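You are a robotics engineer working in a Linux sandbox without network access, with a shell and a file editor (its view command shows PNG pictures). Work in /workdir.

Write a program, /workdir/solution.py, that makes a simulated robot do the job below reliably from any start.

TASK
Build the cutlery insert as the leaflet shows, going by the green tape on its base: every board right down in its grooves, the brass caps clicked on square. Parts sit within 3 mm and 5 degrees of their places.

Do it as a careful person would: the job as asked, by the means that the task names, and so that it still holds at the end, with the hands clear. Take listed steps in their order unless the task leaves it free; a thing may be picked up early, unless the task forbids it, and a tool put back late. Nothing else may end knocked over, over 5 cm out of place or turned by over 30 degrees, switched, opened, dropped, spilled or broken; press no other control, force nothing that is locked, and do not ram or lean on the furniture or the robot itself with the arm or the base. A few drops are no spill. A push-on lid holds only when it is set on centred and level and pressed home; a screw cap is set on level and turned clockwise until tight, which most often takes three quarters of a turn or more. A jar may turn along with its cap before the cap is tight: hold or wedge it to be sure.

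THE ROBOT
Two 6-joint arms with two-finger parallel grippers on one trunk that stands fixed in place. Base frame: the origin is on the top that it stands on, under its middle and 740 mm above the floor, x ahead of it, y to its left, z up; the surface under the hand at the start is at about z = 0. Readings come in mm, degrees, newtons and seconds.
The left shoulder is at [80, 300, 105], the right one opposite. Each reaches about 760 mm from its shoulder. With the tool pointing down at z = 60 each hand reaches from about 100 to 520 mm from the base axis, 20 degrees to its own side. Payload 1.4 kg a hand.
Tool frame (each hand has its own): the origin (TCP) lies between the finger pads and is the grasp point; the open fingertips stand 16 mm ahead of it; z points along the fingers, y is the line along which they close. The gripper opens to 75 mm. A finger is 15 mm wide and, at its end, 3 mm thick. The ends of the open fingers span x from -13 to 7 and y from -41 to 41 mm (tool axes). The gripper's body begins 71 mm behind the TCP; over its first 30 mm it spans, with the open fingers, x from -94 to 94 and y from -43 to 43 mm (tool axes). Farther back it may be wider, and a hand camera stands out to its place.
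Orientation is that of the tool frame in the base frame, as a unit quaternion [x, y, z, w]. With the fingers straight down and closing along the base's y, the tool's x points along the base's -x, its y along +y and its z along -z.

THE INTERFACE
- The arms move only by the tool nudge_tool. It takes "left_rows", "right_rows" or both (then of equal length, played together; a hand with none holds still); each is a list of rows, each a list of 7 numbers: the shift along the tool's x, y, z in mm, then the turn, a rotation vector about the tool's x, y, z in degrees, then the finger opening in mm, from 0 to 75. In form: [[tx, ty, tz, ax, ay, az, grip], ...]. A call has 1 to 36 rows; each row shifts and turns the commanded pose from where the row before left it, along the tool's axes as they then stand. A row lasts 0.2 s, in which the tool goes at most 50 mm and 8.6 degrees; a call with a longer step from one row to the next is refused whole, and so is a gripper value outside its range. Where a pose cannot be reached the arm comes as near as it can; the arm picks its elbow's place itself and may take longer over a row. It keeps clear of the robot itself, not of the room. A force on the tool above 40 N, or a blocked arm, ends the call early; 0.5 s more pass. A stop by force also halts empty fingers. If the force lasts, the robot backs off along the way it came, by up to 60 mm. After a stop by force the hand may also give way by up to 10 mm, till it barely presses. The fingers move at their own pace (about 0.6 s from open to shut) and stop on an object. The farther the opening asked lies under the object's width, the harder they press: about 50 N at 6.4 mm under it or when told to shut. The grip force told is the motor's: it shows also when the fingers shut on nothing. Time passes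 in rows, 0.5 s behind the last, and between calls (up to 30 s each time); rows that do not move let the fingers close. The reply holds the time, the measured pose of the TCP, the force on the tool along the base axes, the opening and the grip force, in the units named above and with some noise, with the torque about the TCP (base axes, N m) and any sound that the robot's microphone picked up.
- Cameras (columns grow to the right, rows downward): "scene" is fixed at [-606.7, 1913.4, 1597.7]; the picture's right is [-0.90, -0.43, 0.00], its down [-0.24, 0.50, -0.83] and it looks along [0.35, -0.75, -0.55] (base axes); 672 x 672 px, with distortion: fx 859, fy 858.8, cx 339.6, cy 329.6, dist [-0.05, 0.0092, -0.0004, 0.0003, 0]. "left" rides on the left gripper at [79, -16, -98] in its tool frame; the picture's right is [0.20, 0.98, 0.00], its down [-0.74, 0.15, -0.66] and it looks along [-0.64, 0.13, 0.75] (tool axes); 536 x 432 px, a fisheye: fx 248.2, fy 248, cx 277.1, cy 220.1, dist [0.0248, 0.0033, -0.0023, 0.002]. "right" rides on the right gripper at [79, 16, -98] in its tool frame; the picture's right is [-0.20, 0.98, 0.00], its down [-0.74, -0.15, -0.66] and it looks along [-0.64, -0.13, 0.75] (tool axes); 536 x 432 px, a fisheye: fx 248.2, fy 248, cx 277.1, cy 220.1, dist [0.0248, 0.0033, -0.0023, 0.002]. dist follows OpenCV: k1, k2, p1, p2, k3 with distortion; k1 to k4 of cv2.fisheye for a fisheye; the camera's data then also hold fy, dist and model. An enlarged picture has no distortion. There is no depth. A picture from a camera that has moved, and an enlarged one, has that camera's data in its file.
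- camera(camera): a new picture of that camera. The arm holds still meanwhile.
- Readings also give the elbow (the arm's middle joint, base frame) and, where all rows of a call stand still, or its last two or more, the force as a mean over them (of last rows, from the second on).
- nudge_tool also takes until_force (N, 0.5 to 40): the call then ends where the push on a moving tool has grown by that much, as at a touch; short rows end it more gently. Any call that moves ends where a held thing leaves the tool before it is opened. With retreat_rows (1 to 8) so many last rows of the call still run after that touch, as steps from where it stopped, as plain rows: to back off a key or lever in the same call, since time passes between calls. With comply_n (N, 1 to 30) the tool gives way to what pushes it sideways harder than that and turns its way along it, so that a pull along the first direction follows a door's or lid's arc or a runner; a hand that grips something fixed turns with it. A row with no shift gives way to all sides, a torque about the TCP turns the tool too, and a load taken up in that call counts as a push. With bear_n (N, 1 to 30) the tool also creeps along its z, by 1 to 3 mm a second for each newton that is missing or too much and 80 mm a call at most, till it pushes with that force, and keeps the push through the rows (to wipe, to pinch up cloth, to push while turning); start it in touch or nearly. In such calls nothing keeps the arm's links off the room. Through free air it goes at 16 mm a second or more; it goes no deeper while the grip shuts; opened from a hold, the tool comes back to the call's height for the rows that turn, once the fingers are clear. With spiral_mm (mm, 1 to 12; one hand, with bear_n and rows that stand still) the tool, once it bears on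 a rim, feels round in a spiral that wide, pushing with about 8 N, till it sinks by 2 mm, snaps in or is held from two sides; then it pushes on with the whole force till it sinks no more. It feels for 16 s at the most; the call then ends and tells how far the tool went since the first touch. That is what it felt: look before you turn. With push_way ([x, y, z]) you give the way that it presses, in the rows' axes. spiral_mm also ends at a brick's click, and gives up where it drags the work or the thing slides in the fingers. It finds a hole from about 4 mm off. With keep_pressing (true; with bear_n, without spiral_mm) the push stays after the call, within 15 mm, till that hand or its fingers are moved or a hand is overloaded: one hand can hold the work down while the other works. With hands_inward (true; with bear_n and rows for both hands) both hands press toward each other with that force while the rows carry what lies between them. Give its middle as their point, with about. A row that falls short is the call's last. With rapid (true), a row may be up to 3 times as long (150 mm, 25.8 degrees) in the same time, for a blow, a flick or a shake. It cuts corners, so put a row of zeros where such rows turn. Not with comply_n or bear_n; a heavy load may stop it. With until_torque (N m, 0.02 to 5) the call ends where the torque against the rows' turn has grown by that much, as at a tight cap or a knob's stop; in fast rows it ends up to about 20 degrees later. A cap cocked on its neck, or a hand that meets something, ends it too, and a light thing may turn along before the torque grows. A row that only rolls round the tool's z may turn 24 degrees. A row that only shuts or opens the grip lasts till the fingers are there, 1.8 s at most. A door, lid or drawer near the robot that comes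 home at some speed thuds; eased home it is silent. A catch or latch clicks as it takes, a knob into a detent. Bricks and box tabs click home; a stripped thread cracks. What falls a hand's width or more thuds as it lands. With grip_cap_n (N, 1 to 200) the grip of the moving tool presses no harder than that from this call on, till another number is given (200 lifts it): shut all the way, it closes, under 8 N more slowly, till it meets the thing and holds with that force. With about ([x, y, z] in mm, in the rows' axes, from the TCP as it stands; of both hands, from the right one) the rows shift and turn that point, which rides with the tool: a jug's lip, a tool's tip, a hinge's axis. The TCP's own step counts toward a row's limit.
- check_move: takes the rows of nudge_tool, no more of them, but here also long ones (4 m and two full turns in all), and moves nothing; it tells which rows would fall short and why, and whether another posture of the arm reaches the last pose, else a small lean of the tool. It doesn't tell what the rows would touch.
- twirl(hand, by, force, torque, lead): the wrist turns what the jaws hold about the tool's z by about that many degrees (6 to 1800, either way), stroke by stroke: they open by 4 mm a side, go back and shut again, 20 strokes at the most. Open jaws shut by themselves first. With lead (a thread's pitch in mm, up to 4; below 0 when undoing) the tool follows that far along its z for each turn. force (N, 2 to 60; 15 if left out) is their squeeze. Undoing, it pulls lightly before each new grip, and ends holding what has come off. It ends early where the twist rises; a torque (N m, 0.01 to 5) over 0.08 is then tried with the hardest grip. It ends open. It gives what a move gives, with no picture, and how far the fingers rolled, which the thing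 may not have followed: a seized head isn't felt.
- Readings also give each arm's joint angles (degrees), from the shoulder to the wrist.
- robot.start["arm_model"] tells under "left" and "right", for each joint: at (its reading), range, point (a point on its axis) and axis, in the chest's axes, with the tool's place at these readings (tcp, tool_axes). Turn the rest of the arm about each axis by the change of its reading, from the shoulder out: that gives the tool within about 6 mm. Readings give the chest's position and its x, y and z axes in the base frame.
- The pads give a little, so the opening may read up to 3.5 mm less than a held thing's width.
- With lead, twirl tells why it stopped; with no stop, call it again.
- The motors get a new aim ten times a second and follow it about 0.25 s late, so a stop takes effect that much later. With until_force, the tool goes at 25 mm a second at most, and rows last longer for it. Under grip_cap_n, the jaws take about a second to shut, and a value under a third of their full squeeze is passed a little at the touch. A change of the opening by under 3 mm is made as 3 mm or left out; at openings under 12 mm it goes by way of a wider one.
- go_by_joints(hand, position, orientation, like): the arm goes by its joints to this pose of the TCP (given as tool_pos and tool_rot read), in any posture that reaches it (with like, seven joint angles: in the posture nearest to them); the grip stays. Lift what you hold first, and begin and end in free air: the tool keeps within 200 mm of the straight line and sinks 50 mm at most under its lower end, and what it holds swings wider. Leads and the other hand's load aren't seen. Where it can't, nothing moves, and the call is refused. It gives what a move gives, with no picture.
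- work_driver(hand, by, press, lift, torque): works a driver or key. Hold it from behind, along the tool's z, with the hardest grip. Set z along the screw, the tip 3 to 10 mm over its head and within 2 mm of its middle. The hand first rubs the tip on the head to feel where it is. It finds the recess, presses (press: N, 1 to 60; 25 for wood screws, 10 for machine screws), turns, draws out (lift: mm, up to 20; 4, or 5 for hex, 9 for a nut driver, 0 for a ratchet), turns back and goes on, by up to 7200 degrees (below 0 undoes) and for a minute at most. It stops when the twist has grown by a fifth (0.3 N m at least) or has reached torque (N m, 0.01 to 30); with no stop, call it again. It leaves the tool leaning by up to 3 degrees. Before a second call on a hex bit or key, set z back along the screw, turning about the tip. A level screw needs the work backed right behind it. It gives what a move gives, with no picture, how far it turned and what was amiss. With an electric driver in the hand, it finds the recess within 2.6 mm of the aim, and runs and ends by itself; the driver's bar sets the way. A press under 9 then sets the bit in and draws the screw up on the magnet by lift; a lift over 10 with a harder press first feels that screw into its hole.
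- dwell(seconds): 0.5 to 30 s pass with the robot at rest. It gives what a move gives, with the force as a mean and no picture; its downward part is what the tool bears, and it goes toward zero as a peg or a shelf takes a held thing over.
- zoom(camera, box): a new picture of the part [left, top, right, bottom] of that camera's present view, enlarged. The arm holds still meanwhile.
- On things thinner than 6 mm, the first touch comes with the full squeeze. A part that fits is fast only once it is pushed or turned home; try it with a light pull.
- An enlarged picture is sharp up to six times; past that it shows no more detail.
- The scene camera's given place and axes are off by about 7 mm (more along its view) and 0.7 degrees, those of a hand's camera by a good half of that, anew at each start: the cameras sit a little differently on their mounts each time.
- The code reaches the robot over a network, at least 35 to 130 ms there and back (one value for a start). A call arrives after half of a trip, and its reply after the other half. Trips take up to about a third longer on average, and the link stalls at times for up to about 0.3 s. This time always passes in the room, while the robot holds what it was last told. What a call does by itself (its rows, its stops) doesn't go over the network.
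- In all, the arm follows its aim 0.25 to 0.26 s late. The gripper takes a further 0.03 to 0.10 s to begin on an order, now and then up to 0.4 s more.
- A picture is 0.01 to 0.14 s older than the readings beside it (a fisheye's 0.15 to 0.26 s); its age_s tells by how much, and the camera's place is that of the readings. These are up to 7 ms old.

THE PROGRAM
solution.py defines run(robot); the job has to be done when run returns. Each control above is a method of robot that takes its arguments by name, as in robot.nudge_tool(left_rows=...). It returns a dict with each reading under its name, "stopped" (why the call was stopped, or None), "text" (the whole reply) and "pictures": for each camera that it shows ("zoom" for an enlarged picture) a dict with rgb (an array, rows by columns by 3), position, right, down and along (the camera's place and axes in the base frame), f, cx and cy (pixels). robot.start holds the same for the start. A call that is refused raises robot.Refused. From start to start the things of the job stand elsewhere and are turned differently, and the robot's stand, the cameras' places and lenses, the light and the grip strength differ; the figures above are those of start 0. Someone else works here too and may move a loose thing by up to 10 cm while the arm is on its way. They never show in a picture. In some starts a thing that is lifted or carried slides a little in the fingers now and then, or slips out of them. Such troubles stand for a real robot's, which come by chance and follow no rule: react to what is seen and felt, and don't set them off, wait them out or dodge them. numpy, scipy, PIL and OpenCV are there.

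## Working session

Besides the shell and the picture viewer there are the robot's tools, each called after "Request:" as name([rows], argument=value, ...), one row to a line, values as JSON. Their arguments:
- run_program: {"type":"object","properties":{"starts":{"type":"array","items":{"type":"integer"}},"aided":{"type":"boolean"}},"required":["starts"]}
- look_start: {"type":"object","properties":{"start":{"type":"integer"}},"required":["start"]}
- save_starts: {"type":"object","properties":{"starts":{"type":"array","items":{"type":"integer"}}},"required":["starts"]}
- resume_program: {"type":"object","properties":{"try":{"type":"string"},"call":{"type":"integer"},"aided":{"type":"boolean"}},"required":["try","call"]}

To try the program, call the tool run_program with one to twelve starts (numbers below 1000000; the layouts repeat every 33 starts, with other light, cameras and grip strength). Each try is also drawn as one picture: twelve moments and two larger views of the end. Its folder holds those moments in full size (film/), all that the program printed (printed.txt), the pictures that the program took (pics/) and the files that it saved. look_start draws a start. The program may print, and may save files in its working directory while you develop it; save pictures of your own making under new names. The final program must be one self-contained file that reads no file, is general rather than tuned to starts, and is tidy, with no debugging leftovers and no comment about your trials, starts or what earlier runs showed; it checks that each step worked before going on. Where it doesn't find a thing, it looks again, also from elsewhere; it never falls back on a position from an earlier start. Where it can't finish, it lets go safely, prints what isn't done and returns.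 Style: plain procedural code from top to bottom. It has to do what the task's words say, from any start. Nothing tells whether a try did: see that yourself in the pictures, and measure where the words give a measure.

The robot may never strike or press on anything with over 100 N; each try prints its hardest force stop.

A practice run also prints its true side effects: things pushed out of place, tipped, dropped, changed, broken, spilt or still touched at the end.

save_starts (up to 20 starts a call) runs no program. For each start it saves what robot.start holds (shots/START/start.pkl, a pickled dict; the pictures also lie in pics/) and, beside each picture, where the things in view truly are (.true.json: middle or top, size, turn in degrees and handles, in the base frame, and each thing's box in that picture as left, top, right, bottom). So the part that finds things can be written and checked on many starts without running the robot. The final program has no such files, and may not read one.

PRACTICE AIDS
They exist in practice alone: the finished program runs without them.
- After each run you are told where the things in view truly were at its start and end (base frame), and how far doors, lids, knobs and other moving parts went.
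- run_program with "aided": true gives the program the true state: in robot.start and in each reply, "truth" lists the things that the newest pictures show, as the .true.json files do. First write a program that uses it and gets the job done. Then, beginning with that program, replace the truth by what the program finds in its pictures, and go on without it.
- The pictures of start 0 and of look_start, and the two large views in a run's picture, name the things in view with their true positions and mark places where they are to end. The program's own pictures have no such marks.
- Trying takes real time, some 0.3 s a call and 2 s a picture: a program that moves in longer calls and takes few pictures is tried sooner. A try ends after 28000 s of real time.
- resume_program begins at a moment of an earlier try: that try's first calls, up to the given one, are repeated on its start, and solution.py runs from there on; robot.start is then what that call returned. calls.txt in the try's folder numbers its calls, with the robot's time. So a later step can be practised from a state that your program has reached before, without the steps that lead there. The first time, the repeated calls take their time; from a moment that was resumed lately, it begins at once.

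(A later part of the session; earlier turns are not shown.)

```bash
cd /workdir; cat src/10_head.py src/20_parts.py src/30_vision.py
```

```text
"""Builds the cutlery insert: four walls, three dividers, seven slats and four brass caps.

The hand cameras find every part. Edge models of the parts are fitted to enlarged pictures, which
calibrates the arms against the base, guides each grasp and lines a held part up with its grooves.
Lengths are in mm, angles in degrees; poses are 4 x 4 matrices in the robot's base frame.
"""
import itertools
from types import SimpleNamespace

import cv2
import numpy as np
from numpy.linalg import inv, norm
from scipy import ndimage
from scipy.optimize import linear_sum_assignment
from scipy.spatial.transform import Rotation

W = SimpleNamespace()   # what is known of the robot and the bench during a run


class Trouble(Exception):
    """A step did not work as planned."""


# ---------------------------------------------------------------- poses

def turn(x=0.0, y=0.0, z=0.0):
    """Pose that turns by a rotation vector."""
    T = np.eye(4)
    T[:3, :3] = cv2.Rodrigues(np.radians([x, y, z]))[0]
    return T


def shift(x=0.0, y=0.0, z=0.0):
    T = np.eye(4)
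    T[:3, 3] = x, y, z
    return T


def twist(v):
    """Pose from three shifts and a rotation vector."""
    return shift(*v[:3]) @ turn(*v[3:])


def untwist(T):
    return np.r_[T[:3, 3], np.degrees(Rotation.from_matrix(T[:3, :3]).as_rotvec())]


def apply(T, points):
    return np.asarray(points, float) @ T[:3, :3].T + T[:3, 3]


def heading(T):
    return np.degrees(np.arctan2(T[1, 0], T[0, 0]))


def upright(x, y, z, yaw):
    return shift(x, y, z) @ turn(z=yaw)


def between(A, B, share):
    T = A @ turn(*untwist(inv(A) @ B)[3:] * share)
    T[:3, 3] += (B - A)[:3, 3] * share
    return T


def pointing(x, y, z, yaw, pitch=0.0, roll=0.0):
    """Tool pose, fingers down, camera looking along yaw; pitch leans the fingers that way too."""
    return upright(x, y, z, yaw) @ turn(y=180 - pitch) @ turn(x=roll)


# ---------------------------------------------------------------- the arms

SIDE = {"left": 1, "right": -1}
LINKS = np.array([264.0, 252.3, 74.0])
ELBOW_BEND = 13.76
WRIST = np.array([-44.0, 0.0, -166.3])      # wrist centre in the tool frame
JOINT_LOW = np.array([-148.0, -88.0, 24.0, -88.0, 2.0, -118.0])
JOINT_HIGH = np.array([173.0, 118.0, 175.0, 88.0, 178.0, 118.0])


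def forward(hand, q):
    side = SIDE[hand]
    slopes = np.radians([q[1], q[1] + q[2] - ELBOW_BEND, q[1] + q[2] + q[3]])
    return (shift(*W.shoulder[hand]) @ turn(z=-side * q[0])
            @ shift(20 + np.sin(slopes) @ LINKS, 0, np.cos(slopes) @ LINKS) @ turn(y=np.degrees(slopes[2]))
            @ turn(x=side * (90 - q[4])) @ turn(z=-side * q[5]) @ shift(*-WRIST))


def inverse(hand, T):
    """Joint angles for a tool pose; a pose out of reach gives an elbow angle below its range."""
    side = SIDE[hand]
    wrist = apply(T, WRIST) - W.shoulder[hand]
    swing = np.degrees(np.arctan2(wrist[1], wrist[0]))
    R = turn(z=-swing)[:3, :3] @ T[:3, :3]
    slope = np.arctan2(R[0, 2], R[2, 2]) % (2 * np.pi)
    out = np.hypot(wrist[0], wrist[1]) - 20 - LINKS[2] * np.sin(slope)
    up = wrist[2] - LINKS[2] * np.cos(slope)
    cosine = (out ** 2 + up ** 2 - LINKS[0] ** 2 - LINKS[1] ** 2) / (2 * LINKS[0] * LINKS[1])
    bend = np.arccos(np.clip(cosine, -1, 1))
    upper = np.arctan2(out, up) - np.arctan2(LINKS[1] * np.sin(bend), LINKS[0] + LINKS[1] * np.cos(bend))
    upper, elbow = np.degrees(upper), np.degrees(bend) + ELBOW_BEND
    return np.array([-side * swing, upper, elbow, np.degrees(slope) - upper - elbow,
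                     90 + side * np.degrees(np.arcsin(np.clip(R[1, 2], -1, 1))),
                     -side * np.degrees(np.arctan2(R[1, 0], R[1, 1]))])


def other_hand(hand):
    return "left" if hand == "right" else "right"


def joints(hand):
    return np.delete(W.reading[hand + "_joint angles"], 2)


def read_pose(hand):
    T = shift(*W.reading[hand + "_tool_pos"])
    T[:3, :3] = Rotation.from_quat(W.reading[hand + "_tool_rot"]).as_matrix()
    return T


def arm_errors(hand, state=None):
    """The calibrated joint offsets of an arm and the shift of its camera."""
    errors = (W.state if state is None else state)[3:].reshape(2, 12)[int(hand == "right")]
    return errors[:6], twist(errors[6:])


def true_camera(hand, q, given, state=None):
    offsets, slip = arm_errors(hand, state)
    return forward(hand, q + offsets) @ inv(forward(hand, q)) @ given @ slip


def tool(hand):
    """Where the fingers truly are."""
    return true_camera(hand, joints(hand), read_pose(hand) @ W.mount[hand]) @ inv(W.camera[hand])


def tool_at(hand, q):
    """Where the fingers truly are at these joint readings."""
    offsets, slip = arm_errors(hand)
    return forward(hand, q + offsets) @ W.mount[hand] @ slip @ inv(W.camera[hand])


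def joints_for(hand, T):
    """The joint readings at which the fingers are truly at T."""
    offsets, slip = arm_errors(hand)
    return inverse(hand, T @ W.camera[hand] @ inv(W.mount[hand] @ slip)) - offsets


def leeway(hand, T):
    """Degrees left to the nearest joint limit."""
    q = joints_for(hand, T)
    return min((q - JOINT_LOW).min(), (JOINT_HIGH - q).min())


# ---------------------------------------------------------------- the parts, as sets of boxes

MAT, FELT, OAK, WALNUT, BEECH, BRASS, TAPE, PAPER = range(8)
COLOURS = np.log([[108, 138, 130], [155, 165, 192], [222, 175, 112], [135, 88, 70], [235, 215, 182],
                  [175, 142, 40], [55, 170, 85], [250, 250, 250]])
FEATURES = np.array([[1 / 6, 1 / 6, 1 / 6], [1, -1, 0], [0, -1, 1]])    # brightness, red and blue of a log colour
FLOOR = 8.0                 # top of the base plate
POST_X, POST_Y, POST_TOP = 128.0, 188.0, FLOOR + 50
ROW, COLUMN = 60.0, 94.0    # pitch of the grooves
SIZE = {"long wall": (363, 12, 50), "short wall": (243, 12, 50), "divider": (251, 12, 46),
        "slat": (89, 6, 46), "cap": (28, 28, 12)}
ALIKE = {"long wall": (0,), "short wall": (0,), "divider": (0, 180), "slat": (0, 180), "cap": (0, 90, 180, 270)}
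UNLIKE = {"long wall": (0, 180), "short wall": (0, 180), "divider": (0,), "slat": (0,), "cap": (0, 22, 45, 68)}
MISTAKEN = {"long wall": (0, COLUMN, -COLUMN), "short wall": (0, ROW, -ROW), "divider": (0, ROW, -ROW), "slat": (0,), "cap": (0,)}
VARIANTS = {kind: [upright(x, 0, 0, yaw) for x in MISTAKEN[kind] for yaw in UNLIKE[kind]] for kind in SIZE}
LEAFLET_WIDTH, LEAFLET_DEPTH, LEAFLET_LEAN = 425, 200, 30
MATERIAL = {"long wall": OAK, "short wall": OAK, "divider": WALNUT, "slat": BEECH, "cap": BRASS}


def box(xs, ys, zs, material, sharp=True):
    return [min(xs), min(ys), min(zs), max(xs), max(ys), max(zs), material, sharp]


def base_boxes():
    """The base, its long sides along y and its tape towards -x and +y."""
    boxes = [box((-140, 140), (-200, 200), (0, FLOOR), OAK), box((-122, 122), (-182, 182), (6, FLOOR + 0.2), FELT),
             box((-97, -73), (116, 166), (6, FLOOR + 0.3), TAPE)]
    for sx, sy in itertools.product((1, -1), repeat=2):
        for xs, ys in (((3.5, 12), (-12, 12)), ((-12, 12), (3.5, 12)), ((-6, 12), (-6, 12)), ((-12, -3.5), (-12, -3.5))):
            boxes.append(box(sx * np.add(POST_X, xs), sy * np.add(POST_Y, ys), (FLOOR, POST_TOP), OAK))
        boxes.append(box(sx * np.add(POST_X, (-5, 5)), sy * np.add(POST_Y, (-5, 5)), (FLOOR, POST_TOP + 8), BEECH, False))
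    return boxes


def part_boxes(kind):
    """A part with its origin in the middle of its top, x along it; a wall has its grooves towards +y."""
    length, _, height = SIZE[kind]
    material = MATERIAL[kind]
    if kind == "cap":
        return [box((-14, 14), (-14, 14), (-12, -1.5), BRASS), box((-12.5, 12.5), (-12.5, 12.5), (-12, 0), BRASS)]
    if kind == "slat":
        return [box((-44.5, 44.5), (-3, 3), (-40, 0), BEECH), box((-43, 43), (-1.5, 1.5), (-46, -40), BEECH, False)]
    pitch = COLUMN if kind == "long wall" else ROW
    shoulder = length / 2 - (4 if kind == "divider" else 6)
    cuts = [-shoulder] + [k * pitch + d for k in (-1, 0, 1) for d in (-3.5, 3.5)] + [shoulder]
    web = (-2 if kind == "divider" else -6, 2)
    boxes = [box(cuts[i:i + 2], web if i % 2 else (-6, 6), (-height, 0), material) for i in range(7)]
    return boxes + [box((s * shoulder, s * length / 2), (-3, 3), (6 - height, 0), material) for s in (1, -1)]


def edge_points(boxes):
    """Points on the sharp edges of the boxes: place, direction and the length each stands for."""
    rows = {}
    for b in boxes[boxes[:, 7] > 0]:
        for axis, i, j in itertools.product(range(3), (0, 1), (0, 1)):
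            length = b[3 + axis] - b[axis]
            count = int(length / (0.9 if length < 7 else 1.4 if length < 13 else 2.5 if length < 51 else 5))
            for k in range(count if length > 2.6 else 0):
                share = np.roll([(k + 0.5) / count, i, j], axis)
                point = b[:3] + share * (b[3:6] - b[:3])
                if norm(point - b[:3]) > 0:
                    rows[tuple(point.round(1))] = [*point, *np.eye(3)[axis], length / count]
    rows = np.array(list(rows.values()))
    filled = 0
    for a, b in itertools.product((0.1, -0.1), repeat=2):
        probe = (rows[:, :3] + a * np.roll(rows[:, 3:6], 1, 1) + b * np.roll(rows[:, 3:6], 2, 1))[:, None]
        filled = filled + ((probe > boxes[:, :3]) & (probe < boxes[:, 3:6])).all(2).any(1)
    return rows[filled % 2 == 1]


def in_groove(kind, points):
    """Which of these points on a part's surface lie in the shade of a groove."""
    x, y, z = np.abs(points).T
    if kind == "base":
        x, y = x - POST_X, y - POST_Y
        return (z > FLOOR + 1) & (z < POST_TOP - 0.1) & (np.maximum(x, y) < 3.6) & (np.maximum(x, y) > -3.6) & (np.minimum(x, y) > -11.9)
    if kind in ("slat", "cap", "leaflet"):
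        return np.zeros(len(points), bool)
    pitch = COLUMN if kind == "long wall" else ROW
    return (np.minimum(x, np.abs(x - pitch)) < 3.6) & (y < 5.9) & (z > 0.1)


BOXES = {kind: np.array(part_boxes(kind), float) for kind in SIZE}
BOXES["base"] = np.array(base_boxes(), float)
BOXES["leaflet"] = np.array([box((0, 2), (-LEAFLET_WIDTH / 2, LEAFLET_WIDTH / 2), (0, 308), PAPER)], float)
EDGES = {kind: edge_points(boxes) for kind, boxes in BOXES.items()}
BOUNDS = {kind: np.r_[boxes[:, :3].min(0), boxes[:, 3:6].max(0)] for kind, boxes in BOXES.items()}


def corners(kind):
    return np.array(list(itertools.product(*BOUNDS[kind].reshape(2, 3).T)))


def base_pose(state=None):
    x, y, yaw = (W.state if state is None else state)[:3]
    return upright(x, y, 0, yaw)


def pose_of(part):
    """A part's pose is kept relative to the hand that holds it, or else to the base."""
    holders = [hand for hand in SIDE if W.held[hand] is part]
    return (tool(holders[0]) if holders else base_pose()) @ part.pose


def scenery(parts):
    return [(part.kind, pose_of(part)) for part in parts]


# ---------------------------------------------------------------- pictures and edge fitting

FINGER = np.array([(5, 0, 17), (5, 3, 17), (-6, 0, 17), (-6, 3, 17), (5, 25, -44), (5, 25, -58), (5, 0, -58),
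                   (-75, 0, -58), (-75, 25, -58)], float)
PALM = np.array([*itertools.product((-80, 3), (-62, 62), (-57, -100)), (-16, 30, -150), (-16, -30, -150)], float)
CUBE = np.array(list(itertools.product((-1, 1), repeat=3)))
BALL = np.vstack([CUBE * 0.6, np.eye(3), -np.eye(3)])
POLE = CUBE * (45, 45, 450) + (0, 0, 450)
WIDE = (0.0, -0.2, 1.0)     # a window of a hand camera: middle and half width, as tangents


def given_camera(picture):
    T = shift(*picture["position"])
    T[:3, :3] = Rotation.from_matrix(np.c_[picture["right"], picture["down"], picture["along"]]).as_matrix()
    return T


def project(view, points):
    local = (points - view.pose[:3, 3]) @ view.pose[:3, :3]
    return local[..., :2] / np.maximum(local[..., 2:], 1e-3) * view.f + view.centre


def rays(view, pixels):
    return np.c_[(pixels - view.centre) / view.f, np.ones(len(pixels))] @ view.pose[:3, :3].T


def outline_in(view, points):
    """The convex outline in a picture of those points that lie ahead of its camera."""
    ahead = points[apply(inv(view.pose), points)[:, 2] > 5]
    return cv2.convexHull(np.clip(project(view, ahead) if len(ahead) else [[-9, -9]], -2e4, 2e4).astype(np.int32))


def fisheye_pixel(hand, x, y):
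    lens = W.lens[hand]
    angle = np.arctan(np.hypot(x, y)) + 1e-9
    return np.array([lens["cx"], lens["cy"]]) + (lens["f"] * angle * (1 + lens["dist"][0] * angle ** 2)
                                                 / np.tan(angle) * np.array([x, y]))


def enlarge(camera, frame):
    picture = W.robot.zoom(camera=camera, box=np.round(frame).astype(int).tolist())["pictures"]["zoom"]
    return SimpleNamespace(hand=camera, rgb=picture["rgb"], f=picture["f"], given=given_camera(picture),
                           centre=np.array([picture["cx"], picture["cy"]]))


def covered(view, hulls):
    """The pixels that the hulls of these sets of points cover."""
    mask = np.zeros(view.rgb.shape[:2], np.uint8)
    for points in hulls:
        cv2.fillConvexPoly(mask, outline_in(view, points), 1)
    return mask > 0


def grip_hulls(hand):
    """Sets of points, in the tool frame, whose hulls cover the fingers and the palm."""
    finger = FINGER + [0, W.reading[hand + "_opening"] / 2, 0]
    return [finger, finger * [1, -1, 1], PALM]


def shoot(hand, window):
    """An enlarged picture from a hand's camera, with its calibrated pose and a mask of the robot."""
    x, y, half = window
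    pixels = np.array([[fisheye_pixel(hand, x + i, y + j) for i in (-half, half)] for j in (-half, half)])
    limit = np.array(W.lens[hand]["rgb"].shape[1::-1])
    low = np.clip([pixels[:, 0, 0].mean(), pixels[0, :, 1].mean()], 0, limit - 20)
    view = enlarge(hand, np.r_[low, np.clip([pixels[:, 1, 0].mean(), pixels[1, :, 1].mean()], low + 20, limit)])
    view.joints, view.pose = joints(hand), W.camera[hand]
    view.gripper = covered(view, grip_hulls(hand))
    view.pose = true_camera(hand, view.joints, view.given)
    hulls = arm_hulls(other_hand(hand)) + arm_hulls(hand)[:2] + [POLE]
    hidden = view.gripper | covered(view, [points for points in hulls if apply(inv(view.pose), points)[:, 2].min() > 5])
    view.free = cv2.distanceTransform(np.uint8(~hidden), cv2.DIST_L2, 3) > 3 + view.f / 90
    return view


def window_on(hand, points, margin):
    """The window that shows these points from where the hand is."""
    local = apply(inv(tool(hand) @ W.camera[hand]), points)
    tangents = np.clip(local[:, :2] / np.maximum(local[:, 2:], 10), (-1.4, -1.2), (1.4, 0.7))
    low, high = tangents.min(0), tangents.max(0)
    return (*(low + high) / 2, (high - low).max() / 2 + margin / max(local[:, 2].mean(), 60))


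def box_hits(origin, directions, boxes):
    with np.errstate(divide="ignore", invalid="ignore"):
        a = (boxes[:, :3] - origin) / directions[:, None]
        b = (boxes[:, 3:6] - origin) / directions[:, None]
    entries = np.minimum(a, b)
    entry = entries.max(2)
    return np.where((entry <= np.maximum(a, b).min(2)) & (entry > 0), entry, np.inf), entries


def cast(view, pixels, scene):
    """Depth, expected log colour and index in the scene of what these pixels show."""
    eye, directions = view.pose[:3, 3], rays(view, pixels)
    depth = np.full(len(pixels), np.inf)
    colour = np.tile(COLOURS[MAT], (len(pixels), 1))
    owner = np.full(len(pixels), -1)
    for index, (kind, T) in enumerate(scene):
        origin, local = apply(inv(T), eye), directions @ T[:3, :3]
        near = np.flatnonzero(box_hits(origin, local, BOUNDS[kind][None])[0][:, 0] < depth)
        if len(near):
            hits, entries = box_hits(origin, local[near], BOXES[kind])
            first, each = hits.argmin(1), np.arange(len(near))
            front = hits[each, first] < depth[near]
            near, first, each = near[front], first[front], each[front]
            shade = (kind != "cap") * 0.35 * (1 - np.abs(T[2, entries[each, first].argmax(1)]))
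            depth[near], owner[near] = hits[each, first], index
            shade += 0.5 * in_groove(kind, origin + depth[near, None] * local[near])
            colour[near] = COLOURS[BOXES[kind][first, 6].astype(int)] - shade[:, None]
    return depth, colour, owner


def in_view(view, pixels, border=5):
    size = len(view.rgb)
    cells = np.clip(pixels, 0, size - 1).astype(int)
    return ((pixels > border) & (pixels < size - 1 - border)).all(-1) & view.free[cells[..., 1], cells[..., 0]]


def visible_edges(view, things, others):
    """The things' edge points that should show: place, direction, pixel, normal, colour step and weight."""
    scene = things + others
    points = np.vstack([apply(T, EDGES[kind][:, :3]) for kind, T in things])
    steps = np.vstack([EDGES[kind][:, 3:6] * EDGES[kind][:, 6:] @ T[:3, :3].T for kind, T in things])
    pixels = project(view, points)
    keep = np.flatnonzero(in_view(view, pixels))
    keep = keep[cast(view, pixels[keep], scene)[0] > (points[keep] - view.pose[:3, 3]) @ view.pose[:3, 2] - 0.3]
    points, steps, pixels = points[keep], steps[keep], pixels[keep]
    along = project(view, points + steps) - pixels
    length = norm(along, axis=1) + 1e-6
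    normals = along[:, ::-1] * [-1, 1] / length[:, None]
    change = (cast(view, pixels + 1.5 * normals, scene)[1] - cast(view, pixels - 1.5 * normals, scene)[1]) @ FEATURES.T
    contrast = norm(change, axis=1)
    keep = contrast > 0.1
    return SimpleNamespace(points=points[keep], steps=steps[keep], pixels=pixels[keep], normals=normals[keep],
                           channels=(change[keep] / contrast[keep, None]) @ FEATURES, contrast=contrast[keep],
                           weights=np.minimum(length[keep] / 4, 1))


def edge_profiles(view, edges, reach, blur):
    """How much the picture changes in the expected way, from -reach to reach pixels across each edge point."""
    image = cv2.GaussianBlur(view.rgb.astype(np.float32), (0, 0), blur) + 8
    across = np.arange(-reach - 1, reach + 2)[:, None] * edges.normals[:, None]
    colours = 0
    for step in (-1.5, 0, 1.5):
        grid = (edges.pixels + step * edges.normals[:, ::-1] * [1, -1])[:, None] + across
        colours = colours + cv2.remap(image, grid.astype(np.float32), None, cv2.INTER_LINEAR, borderMode=cv2.BORDER_REPLICATE)
    level = ndimage.uniform_filter1d(colours, 9, axis=1, mode="nearest")[:, 1:-1]
    return np.einsum("nkc,nc->nk", (colours[:, 2:] - colours[:, :-2]) / level, edges.channels) * (0.3 + blur)


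def edge_offsets(view, edges, spans):
    """Distance in pixels from each edge point to the best edge within its span, and that edge's strength (0 to 1)."""
    reach = int(spans.max())
    profiles = edge_profiles(view, edges, reach + 1, 0.73 + np.median(spans) / 30)
    before, middle, after = profiles[:, :-2], profiles[:, 1:-1], profiles[:, 2:]
    offsets = np.arange(-reach, reach + 1)
    out = np.abs(offsets) / spans[:, None]
    peaks = middle * ((middle >= before) & (middle >= after) & (out <= 1))
    at = np.arange(len(peaks)), (peaks * (1 - 0.5 * out)).argmax(1)
    fine = 0.5 * (before[at] - after[at]) / np.minimum(before[at] - 2 * middle[at] + after[at], -1e-6)
    return offsets[at[1]] + np.clip(fine, -1, 1), np.clip(peaks[at] / (0.03 + 0.15 * edges.contrast), 0, 1)


def edge_slopes(view, edges, frame):
    """Pixels that each edge point moves along its normal for a twist of the things about the frame."""
    local = (edges.points - view.pose[:3, 3]) @ view.pose[:3, :3]
    slope = np.c_[edges.normals, -(edges.normals * local[:, :2]).sum(1) / local[:, 2]] * view.f / local[:, 2:]
    slope = slope @ view.pose[:3, :3].T @ frame[:3, :3]
    return np.c_[slope, np.radians(np.cross(apply(inv(frame), edges.points), slope))]


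def fit(views, things, others, frame, doubt, scale=3.0):
    """Moves the things as one, with the frame, until their edges lie on those in the pictures.

    doubt is the covariance of the frame's pose; the search begins that many deviations wide and narrows.
    Gives the frame's pose, its covariance, and the share and the amount of the edges that were found."""
    prior = inv(doubt)
    found = nothing = SimpleNamespace(pose=frame, cov=doubt, share=0.0, count=0.0)
    for scale in scale * 0.6 ** np.arange(12):
        moved = [(kind, found.pose @ inv(frame) @ T) for kind, T in things]
        rows = []
        for view in views:
            edges = visible_edges(view, moved, others)
            if len(edges.points) > 3:
                slopes = edge_slopes(view, edges, found.pose)
                spans = np.clip(scale * np.sqrt(((slopes @ doubt) * slopes).sum(1)), 3, 45)
                rows.append(np.c_[slopes, np.transpose(edge_offsets(view, edges, spans)), edges.weights, spans])
        if not rows:
            return nothing
        rows = np.vstack(rows)
        slopes, (offsets, strength, weights, spans) = rows[:, :6], rows[:, 6:].T
        away, step = untwist(inv(frame) @ found.pose), np.zeros(6)
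        for width in (1.0, 0.6, 0.4, 0.3, 0.2, 0.2):
            misfit = (offsets - slopes @ step) / np.maximum(width * spans, 1.0)
            trust = weights * strength ** 2 / (1 + misfit ** 2) ** 2 / (spans / 2) ** 2
            information = slopes.T @ (slopes * trust[:, None]) + prior
            step = np.linalg.solve(information, slopes.T @ (trust * offsets) - prior @ away)
        agree = (np.abs(offsets - slopes @ step) < np.maximum(1.5, 0.6 * norm(slopes[:, :3], axis=1))) & (strength > 0.4)
        found = SimpleNamespace(pose=found.pose @ twist(step), cov=inv(information),
                                share=weights @ agree / weights.sum(), count=weights @ agree)
        if np.percentile(spans, 80) < 4.5 and scale < 1:
            break
    return found


def edge_evidence(view, edges, pixels, blur):
    """From 0 to 1: how well the picture shows each edge at these pixels (trials by edge points by 2)."""
    image = cv2.GaussianBlur(view.rgb.astype(np.float32), (0, 0), blur) + 8
    ahead, behind = (cv2.remap(image, (pixels + step * edges.normals).astype(np.float32), None, cv2.INTER_LINEAR,
                               borderMode=cv2.BORDER_REPLICATE) for step in (blur, -blur))
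    change = np.einsum("knc,nc->kn", np.log(ahead / behind), edges.channels)
    return np.clip(change / (0.05 + 0.25 * edges.contrast), -0.5, 1) * in_view(view, pixels)


def slide(views, kind, T, others, reach):
    """Slides a board along itself to where its grooves and ends are seen. Gives the pose and how well they show."""
    shifts = np.arange(-reach, reach + 0.1, 0.4)
    score, total = np.zeros(len(shifts)), 1e-6
    for view in views:
        edges = visible_edges(view, [(kind, T)], others)
        across = np.abs(edges.steps @ T[:3, 0]) < 0.1
        if across.any():
            moved = project(view, edges.points + shifts[:, None, None] * T[:3, 0])
            speed = np.abs(((project(view, edges.points + T[:3, 0]) - edges.pixels) * edges.normals).sum(1))
            weights = across * edges.weights * np.minimum(speed, 2) ** 2
            score += edge_evidence(view, edges, moved, 1.5) @ weights
            total += weights.sum()
    best = np.argmax(ndimage.gaussian_filter1d(score, 1) / total - 0.1 * np.abs(shifts) / reach)
    return T @ shift(shifts[best]), score[best] / max(total, 8)


def doubt_of(spread):
    return np.diag(np.square(spread, dtype=float))


def carried_doubt(spread, source, frame):
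    """Covariance, about the frame, of a pose error with this spread about the source."""
    T = inv(frame) @ source
    carry = np.kron(np.eye(2), T[:3, :3])
    carry[:3, 3:] = np.radians(np.cross(T[:3, 3], T[:3, :3].T).T)
    return carry @ doubt_of(spread) @ carry.T
```

```bash
cd /workdir; cat src/35_space.py src/40_motion.py src/50_calibrate.py
```

```text
# ---------------------------------------------------------------- room to move

def gripper_balls(opening):
    """Balls (place and radius) that cover a gripper, in its tool frame."""
    balls = [(87, y, -107, 22) for y in (-17, 17)] + [(45, 0, -125, 12), (-44, 0, -125, 38), (-44, 0, -170, 42)]
    balls += [(x, y, -76, 20) for x in (-62, -36, -10) for y in (-44, -15, 15, 44)]
    for z, side in itertools.product((16, 8, 0, -10, -24, -40, -56), (1, -1)):
        up = 16 - z
        for x, y in itertools.product(np.linspace(-6 - 0.93 * up, 5, 2 + up // 14), (0, min(3 + 0.33 * up, 25))):
            balls.append((x, side * (opening / 2 + y), z, 0))
    return np.array(balls, float)


def part_balls(kind, T):
    """Points along the edges of a part."""
    low, high = BOUNDS[kind].reshape(2, 3)
    xs = np.linspace(low[0], high[0], int((high[0] - low[0]) / 14) + 2)
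    points = apply(T, list(itertools.product(xs, (low[1], high[1]), (low[2], high[2]))))
    return np.c_[points, np.zeros(len(points))]


def arm_balls(hand, q):
    """Balls along the upper arm and the forearm."""
    slopes = np.radians([q[1], q[1] + q[2] - ELBOW_BEND, q[1] + q[2] + q[3]])
    knots = np.cumsum([(20, 0, 0), *(LINKS[:, None] * np.c_[np.sin(slopes), np.zeros(3), np.cos(slopes)])], axis=0)
    points = np.vstack([np.linspace(knots[i], knots[i + 1], n) for i, n in enumerate((5, 5, 2))])
    return np.c_[apply(shift(*W.shoulder[hand]) @ turn(z=-SIDE[hand] * q[0]), points), np.full(len(points), 48)]


def arm_hulls(hand):
    """Sets of points whose hulls cover an arm: its foot, its links, its gripper and its camera."""
    knots = [W.shoulder[hand] * (1, 1, 0.4), *arm_balls(hand, joints(hand))[[0, 4, 9, 11], :3], apply(tool(hand), (-44, 0, -115))]
    links = [np.vstack([a + size * BALL, b + size * BALL]) for a, b, size in zip(knots, knots[1:], (60, 52, 55, 48, 40))]
    camera = np.vstack([CUBE * 20 + W.mount[hand][:3, 3] + (8, 0, -9), CUBE * 10 + (-10, 0, -140)])
    return links + [apply(tool(hand), points) for points in (*grip_hulls(hand), camera)]


def solid(T, bounds):
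    """An obstacle: the way into its own frame, and its half sizes."""
    low, high = np.reshape(bounds, (2, 3))
    return inv(T @ shift(*(low + high) / 2)), (high - low) / 2


def obstacles(hand, but=(), arms=True):
    """Everything that this hand must not meet, with or without the other arm."""
    base = base_pose()
    other = other_hand(hand)
    solids = [solid(np.eye(4), (-900, -2000, -200, 1500, 2000, 0)), solid(np.eye(4), (-45, -45, 0, 45, 45, 900))]
    solids += [solid(shift(*W.shoulder[h]), (-55, -55, -110, 55, 55, 30)) for h in SIDE]
    if arms:
        solids += [solid(shift(*ball[:3]), np.repeat([-45, 45], 3)) for ball in arm_balls(other, joints(other))]
        solids.append(solid(tool(other), (-85, -65, -200, 110, 65, 16)))
    if W.base_known:
        solids.append(solid(base, (-140, -200, 0, 140, 200, FLOOR)))
        for x, y in itertools.product((POST_X, -POST_X), (POST_Y, -POST_Y)):
            solids += [solid(base @ shift(x, y), (-12, -12, 0, 12, 12, POST_TOP)),
                       solid(base @ shift(x, y), (-4, -4, 0, 4, 4, POST_TOP + 8))]
    solids += [solid(pose_of(part), BOUNDS[part.kind]) for part in W.parts
               if part is not W.held[hand] and not any(part is spared for spared in but)]
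    solids += W.fixtures
    return np.array([way for way, _ in solids]), np.array([half for _, half in solids])


def gap(balls, solids):
    """Least distance of the balls from the obstacles; below 0 where they meet."""
    ways, halves = solids
    beyond = np.abs(balls[:, :3] @ ways[:, :3, :3].transpose(0, 2, 1) + ways[:, None, :3, 3]) - halves[:, None]
    return (norm(np.maximum(beyond, 0), axis=2) + np.minimum(beyond.max(2), 0) - balls[:, 3]).min()


def placed(balls, T):
    return np.c_[apply(T, balls[:, :3]), balls[:, 3]]


# ---------------------------------------------------------------- moving

REST = np.array([-80.0, -10, 85, 80, 90, 0])
FRICTION = np.array([0.17, 0.22, 0.15, 0.25, 0.38, 0.3])     # degrees by which the joints trail their command
DITHER = np.outer((2.2, -1.8, 1.4, -1, 0.6, -0.3, 0), FRICTION * (1, 1, -1.5, 1, 1, 1))


def move(hand, aims, opening=None):
    """Plays commanded poses, one a row, and then some rows at rest."""
    W.opening[hand] = W.opening[hand] if opening is None else float(opening)
    rows = []
    for aim in aims:
        step = untwist(inv(W.aim[hand]) @ aim)
        count = int(max(norm(step[:3]) / 45, norm(step[3:]) / 8)) + 1
        poses = [between(W.aim[hand], aim, k / count) for k in range(count + 1)]
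        rows += [untwist(inv(A) @ B).tolist() + [W.opening[hand]] for A, B in zip(poses, poses[1:])]
        W.aim[hand] = aim
    rows += [[0.0] * 6 + [W.opening[hand]]] * (2 if aims else 4)
    for first in range(0, len(rows), 36):
        W.reading = W.robot.nudge_tool(**{hand + "_rows": rows[first:first + 36]})
        W.heard += W.reading["text"].partition("heard:")[2]
        if W.reading["stopped"] or "out of reach" in W.reading["text"]:
            LOG("STOP", W.reading["stopped"], [line for line in W.reading["text"].split("\n") if "reach" in line], joints(hand), tool(hand)[:3, 3], W.reading["text"].partition("heard:")[2], W.reading[hand + "_opening"])
            W.aim[hand], W.lag[hand] = read_pose(hand), np.zeros(6)
            raise Trouble("the %s hand was stopped: %s" % (hand, W.reading["stopped"] or "out of reach"))


def command(hand, q):
    """The commanded pose at which the joints come to rest at q."""
    return forward(hand, np.clip(q + W.lag[hand], JOINT_LOW + [1, 1, -6, 0.4, 1, 0.4], JOINT_HIGH - 0.4))


def aim_for(hand, T):
    return command(hand, joints_for(hand, T))


def note_lag(hand):
    """In free air, after a dither: learns how far the joints sag from their command."""
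    W.lag[hand] = 0.4 * W.lag[hand] + 0.6 * np.clip(inverse(hand, W.aim[hand]) - inverse(hand, read_pose(hand)), -2, 2)


def through(hand, poses):
    """Commanded poses that take the hand through these poses, each a little ahead for the joints' friction."""
    aims, last, lead = [], joints(hand), np.zeros(6)
    for T in poses:
        q = joints_for(hand, T)
        lead = np.clip(lead + 2 * (q - last), -FRICTION, FRICTION)
        aims.append(command(hand, q + lead))
        last = q
    return aims


def line(A, B, step):
    """Poses along the straight way from A to B."""
    way = untwist(inv(A) @ B)
    count = int(max(norm(way[:3]) / step, norm(way[3:]) / 4)) + 1
    return [between(A, B, k / count) for k in range(1, count + 1)]


def straight(hand, T, step):
    return through(hand, line(tool(hand), T, step))


def dither(hand, T):
    """Commanded poses that sway ever less about T, so that the joints' friction leaves the hand right there."""
    q = joints_for(hand, T)
    return [command(hand, q + sway) for sway in DITHER]


def settle(hand, T):
    move(hand, straight(hand, T, 15) + dither(hand, T))
    note_lag(hand)


def joint_line(knots):
    """Joint angles along the knots, in steps of one row, slower at both ends."""
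    lengths = np.r_[0, np.cumsum([max(np.abs(b - a) / (3.5, 3.5, 4, 6, 6, 7)) + 1e-6 for a, b in zip(knots, knots[1:])])]
    shares = np.linspace(0, 1, int(1.25 * lengths[-1]) + 3)
    shares = shares - 0.08 * np.sin(2 * np.pi * shares)
    return np.array([np.interp(shares * lengths[-1], lengths, angles) for angles in np.transpose(knots)]).T


def route(hand, T):
    """Joint angles of a free way to T: the direct one, or a raised one."""
    start, end = joints(hand), np.clip(joints_for(hand, T), JOINT_LOW, JOINT_HIGH)
    solids = obstacles(hand)
    balls = gripper_balls(W.opening[hand])
    if W.held[hand]:
        balls = np.vstack([balls, part_balls(W.held[hand].kind, W.held[hand].pose)])

    def room(q):
        return gap(np.vstack([placed(balls, tool_at(hand, q)), arm_balls(hand, q)[2:]]), solids)

    def raised(q, by):
        return np.clip(q - [0, by, 0, 0, 0, 0], JOINT_LOW, JOINT_HIGH)

    def spare(path):
        """The least room beyond what is wanted; less is wanted near an end that is tight itself."""
        places = np.array([tool_at(hand, q)[:3, 3] for q in path])
        wanted = np.minimum(*(free - 4 + 0.25 * norm(places - places[i], axis=1) for i, free in ends))
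        return (np.array([room(q) for q in path]) - np.minimum(wanted, 25)).min()

    ends = (0, room(start)), (-1, room(end))
    ways = [[raised(start, by), raised(end, by)] for by in (0, 4, 8, 13, 20)]
    for upper, elbow in ((0, 90), (-20, 110), (15, 65), (-30, 90)):
        folded = [np.array([q[0], upper, elbow, 70, 90, q[5]]) for q in (start, end)]
        ways += [[raised(start, 8), via, raised(end, 8)] for via in (np.mean(folded, 0), *folded)]
        ways.append([raised(start, 8), *folded, raised(end, 8)])
    tried = []
    for way in ways:
        path = joint_line([start, *way, end])
        tried.append((spare(path), path))
        if tried[-1][0] >= 0:
            break
    least, path = max(tried, key=lambda each: each[0])
    LOG("route", hand, len(tried), least, len(path), start, end) if len(tried) > 4 else None
    if least < -15:
        raise Trouble("no free way for the %s hand" % hand)
    return path[1:]


def travel(hand, T, opening=None, exact=False):
    """Goes through free air to T, or as near as the joints allow."""
    aims = [command(hand, q) for q in route(hand, T)] + (dither(hand, T) if exact else [])
    move(hand, aims, opening)
    if exact:
        note_lag(hand)


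def rest_pose(hand):
    return tool_at(hand, REST)


def use(hand):
    """Makes room for this hand by sending the other one to its rest."""
    other = other_hand(hand)
    if np.abs(joints(other) - REST).max() > 5:
        travel(other, rest_pose(other))


def anchor(hand, T):
    """Goes to a pose by the joints, which makes the commanded pose known."""
    aim = aim_for(hand, T)
    W.reading = W.robot.go_by_joints(hand=hand, position=aim[:3, 3].tolist(),
                                     orientation=Rotation.from_matrix(aim[:3, :3]).as_quat().tolist())
    W.aim[hand] = aim


def setup(robot):
    W.robot, W.reading, W.lens = robot, robot.start, robot.start["pictures"]
    W.heard, W.lost_at, W.watch, W.seen = "", None, None, None
    W.state, W.chance = np.zeros(27), np.random.default_rng(0)
    W.doubt = np.diag(np.square([40, 40, 5] + 2 * [1, 1, 1, 2.5, 2.5, 2.5, 4, 4, 4, 0.5, 0.5, 0.5]))
    W.base_known, W.parts, W.fixtures, W.leaflet, W.tint = False, [], [], [], {}
    W.shoulder, W.mount, W.camera, W.aim, W.lag, W.opening, W.held = {}, {}, {}, {}, {}, {}, {}
    for hand in SIDE:
        model = robot.start["arm_model"][hand]
        W.shoulder[hand] = np.add(robot.start["chest position"], [*model["point"][0][:2], model["point"][1][2]])
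        W.mount[hand] = inv(read_pose(hand)) @ given_camera(robot.start["pictures"][hand])
        W.camera[hand], W.aim[hand] = W.mount[hand], read_pose(hand)
        W.lag[hand], W.opening[hand], W.held[hand] = np.zeros(6), 75.0, None


# ---------------------------------------------------------------- calibration

ARM_NOISE = (1.0, 1.0, 1.0, 0.3, 0.3, 0.3)      # what the calibration cannot explain of a camera's pose


def fit_base(views, T, doubt):
    """Fits the base, with what is built into it, near the pose T; from other starts too while the fit is poor."""
    built = [("base", np.eye(4))] + [(part.kind, part.pose) for part in W.parts if part.slot and part.kind != "cap"]
    loose = scenery(part for part in W.parts if not part.slot or part.kind == "cap")
    fits = []
    for away in W.chance.multivariate_normal(np.zeros(6), doubt, 6) * np.array([[0], [0], [1], [1], [2], [2]]):
        start = T @ twist(away)
        fits.append(fit(views, [(kind, start @ pose) for kind, pose in built], loose, start, doubt, 7 if len(fits) == 1 else 4))
        if fits[-1].share > 0.85:
            break
    found = max(fits, key=lambda found: found.share * found.count ** 0.3)
    LOG("base", views[0].hand, found, untwist(inv(T) @ found.pose), [round(f.share, 2) for f in fits], views=views, scene=[(k, found.pose @ pose) for k, pose in built], others=loose)
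    return found


def see_base(views):
    """Fits the base to pictures from one place of a hand, and refines the calibration.

    Gives the pose at which the base appears from this place of the hand, or None."""
    view = views[0]

    def seen_with(state):
        return inv(true_camera(view.hand, view.joints, view.given, state)) @ base_pose(state)

    expected = inv(seen_with(W.state))
    slopes = np.array([10 * untwist(expected @ seen_with(W.state + step / 10)) for step in np.eye(len(W.state))]).T
    doubt = slopes @ W.doubt @ slopes.T + carried_doubt(ARM_NOISE, view.pose, base_pose())
    start, rough = base_pose(), np.trace(doubt[:3, :3]) > 12 ** 2
    for size in (1, 0.4, 0.15) if rough else ():
        trials = [start @ twist(v) for v in size * W.chance.multivariate_normal(np.zeros(6), doubt, 600)]
        start = trials[np.argmax(felt_match(view, trials))]
    found = fit_base(views, start, doubt * (36 / np.trace(doubt[:3, :3]) if rough else 1))
    if found.share < 0.6 or found.count < 60:
        return None
    seen = inv(view.pose) @ found.pose
    gain = W.doubt @ slopes.T @ inv(doubt)
    W.state = W.state + gain @ untwist(inv(base_pose()) @ found.pose)
    W.doubt = W.doubt - gain @ (doubt - found.cov) @ gain.T + np.diag(W.doubt.diagonal()) * 2e-4
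    return refresh(views)[0].pose @ seen


def overview(base):
    """The scene camera's picture of the base, placed so that it shows the base at this pose; none if it shows badly."""
    lens = W.lens["scene"]
    camera = given_camera(lens)
    whole = SimpleNamespace(pose=camera, f=lens["f"], centre=np.array([lens["cx"], lens["cy"]]))
    pixels = project(whole, apply(base, CUBE * (150, 210, 60) + (0, 0, 60)))
    view = enlarge("scene", np.clip([*pixels.min(0), *pixels.max(0)], 0, len(lens["rgb"])))
    if W.watch is None:
        view.pose = camera
        doubt = carried_doubt((7, 7, 12, 0.7, 0.7, 0.7), camera, base) + doubt_of((8, 8, 3, 1, 1, 1.5))
    else:
        view.pose, doubt = base @ W.watch, doubt_of((0.7, 0.7, 0.3, 0.1, 0.1, 0.2))
    view.free = ~covered(view, [points for hand in SIDE for points in arm_hulls(hand)])
    found = fit_base([view], base, doubt)
    if found.share < 0.6 or found.count < 100:
        return []
    W.watch = inv(found.pose) @ view.pose
    view.pose = base @ W.watch
    return [view]


def fingertip_ray(view, tip):
    """Direction, in the camera's frame, of the very end of the dark grey finger that should be at tip."""
    view.pose = W.camera[view.hand]
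    light, red, _ = tints(view)
    light, red, size = cv2.GaussianBlur(light, (0, 0), 1), cv2.GaussianBlur(red, (0, 0), 2.5), len(light)
    behind = np.percentile(light[size // 6:size // 2, size // 3:-size // 3], 35)
    labels, _ = ndimage.label(ndimage.binary_opening((light < behind - 0.27) & (np.abs(red - 0.02) < 0.12), iterations=3))
    outward = project(view, tip) - project(view, tip + [0, np.sign(tip[1]), -5])
    outward /= norm(outward)
    ends = []
    for label in np.unique(labels[-size // 4])[1:]:
        pixels = np.argwhere(labels == label)[:, ::-1]
        far = pixels @ outward
        ends.append(pixels[far > far.max() - 0.005 * view.f].mean(0) + 0.002 * view.f * outward)
    end = min(ends, key=lambda end: norm(end - project(view, tip)), default=view.centre)
    LOG("tip", end, views=[view], mark=end)
    return np.r_[(end - view.centre) / view.f, 1]


def camera_by_fingers(hand):
    """Where the camera sits relative to the fingers, from their tips at two openings; None if they show badly."""
    tips, directions = [], []
    for opening in (75, 16):
        move(hand, [], opening)
        for side in (1, -1):
            tip = np.array([4.5, side * (W.reading[hand + "_opening"] / 2 + 1.25), 16])
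            local = apply(inv(W.camera[hand]), tip)
            direction = fingertip_ray(shoot(hand, (*local[:2] / local[2], 0.2)), tip)
            tips.append(tip)
            directions.append(W.mount[hand][:3, :3] @ direction / norm(direction))
    across = np.array([np.eye(3) - np.outer(d, d) for d in directions])
    place = np.linalg.solve(across.sum(0), np.einsum("nij,nj->i", across, tips))
    misfit = np.abs(np.einsum("nij,nj->ni", across, tips - place)).max()
    LOG("fingers", hand, place - W.mount[hand][:3, 3], misfit)
    return place if misfit < 1.2 and norm(place - W.mount[hand][:3, 3]) < 16 else None


def calibrate_fingers(hand):
    """Looks at the fingertips against plain ground until two places of the hand agree on them."""
    solids, plain, options = obstacles(hand, arms=False), W.bare | footprint("base", base_pose(), 0), []
    for q in VIEWPOINTS:
        T = tool_at(hand, q)
        eye = (T @ W.camera[hand])[:3, 3]
        ways = apply(T, list(itertools.product((-12, 5, 22), range(-54, 55, 6), (16,)))) - eye
        clutter = 1 - under(eye - ways * eye[2] / np.minimum(ways[:, 2:], -1), plain).mean()
        if clutter < 0.3 and gap(placed(gripper_balls(75), T), solids) > 40:
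            options.append((1000 * clutter + norm(q - joints(hand)), q))
    places = []
    for _, q in sorted(options, key=lambda option: option[0])[:8]:
        travel(hand, tool_at(hand, q), 75)
        place = camera_by_fingers(hand)
        if place is not None:
            close = [other for other in places if norm(other - place) < 1.5]
            places.append(place)
            if close:
                places = close + [place]
                break
    if not places:
        raise Trouble("the %s fingertips are not to be seen" % hand)
    W.camera[hand] = shift(*np.median(places, axis=0) - W.mount[hand][:3, 3]) @ W.mount[hand]
```

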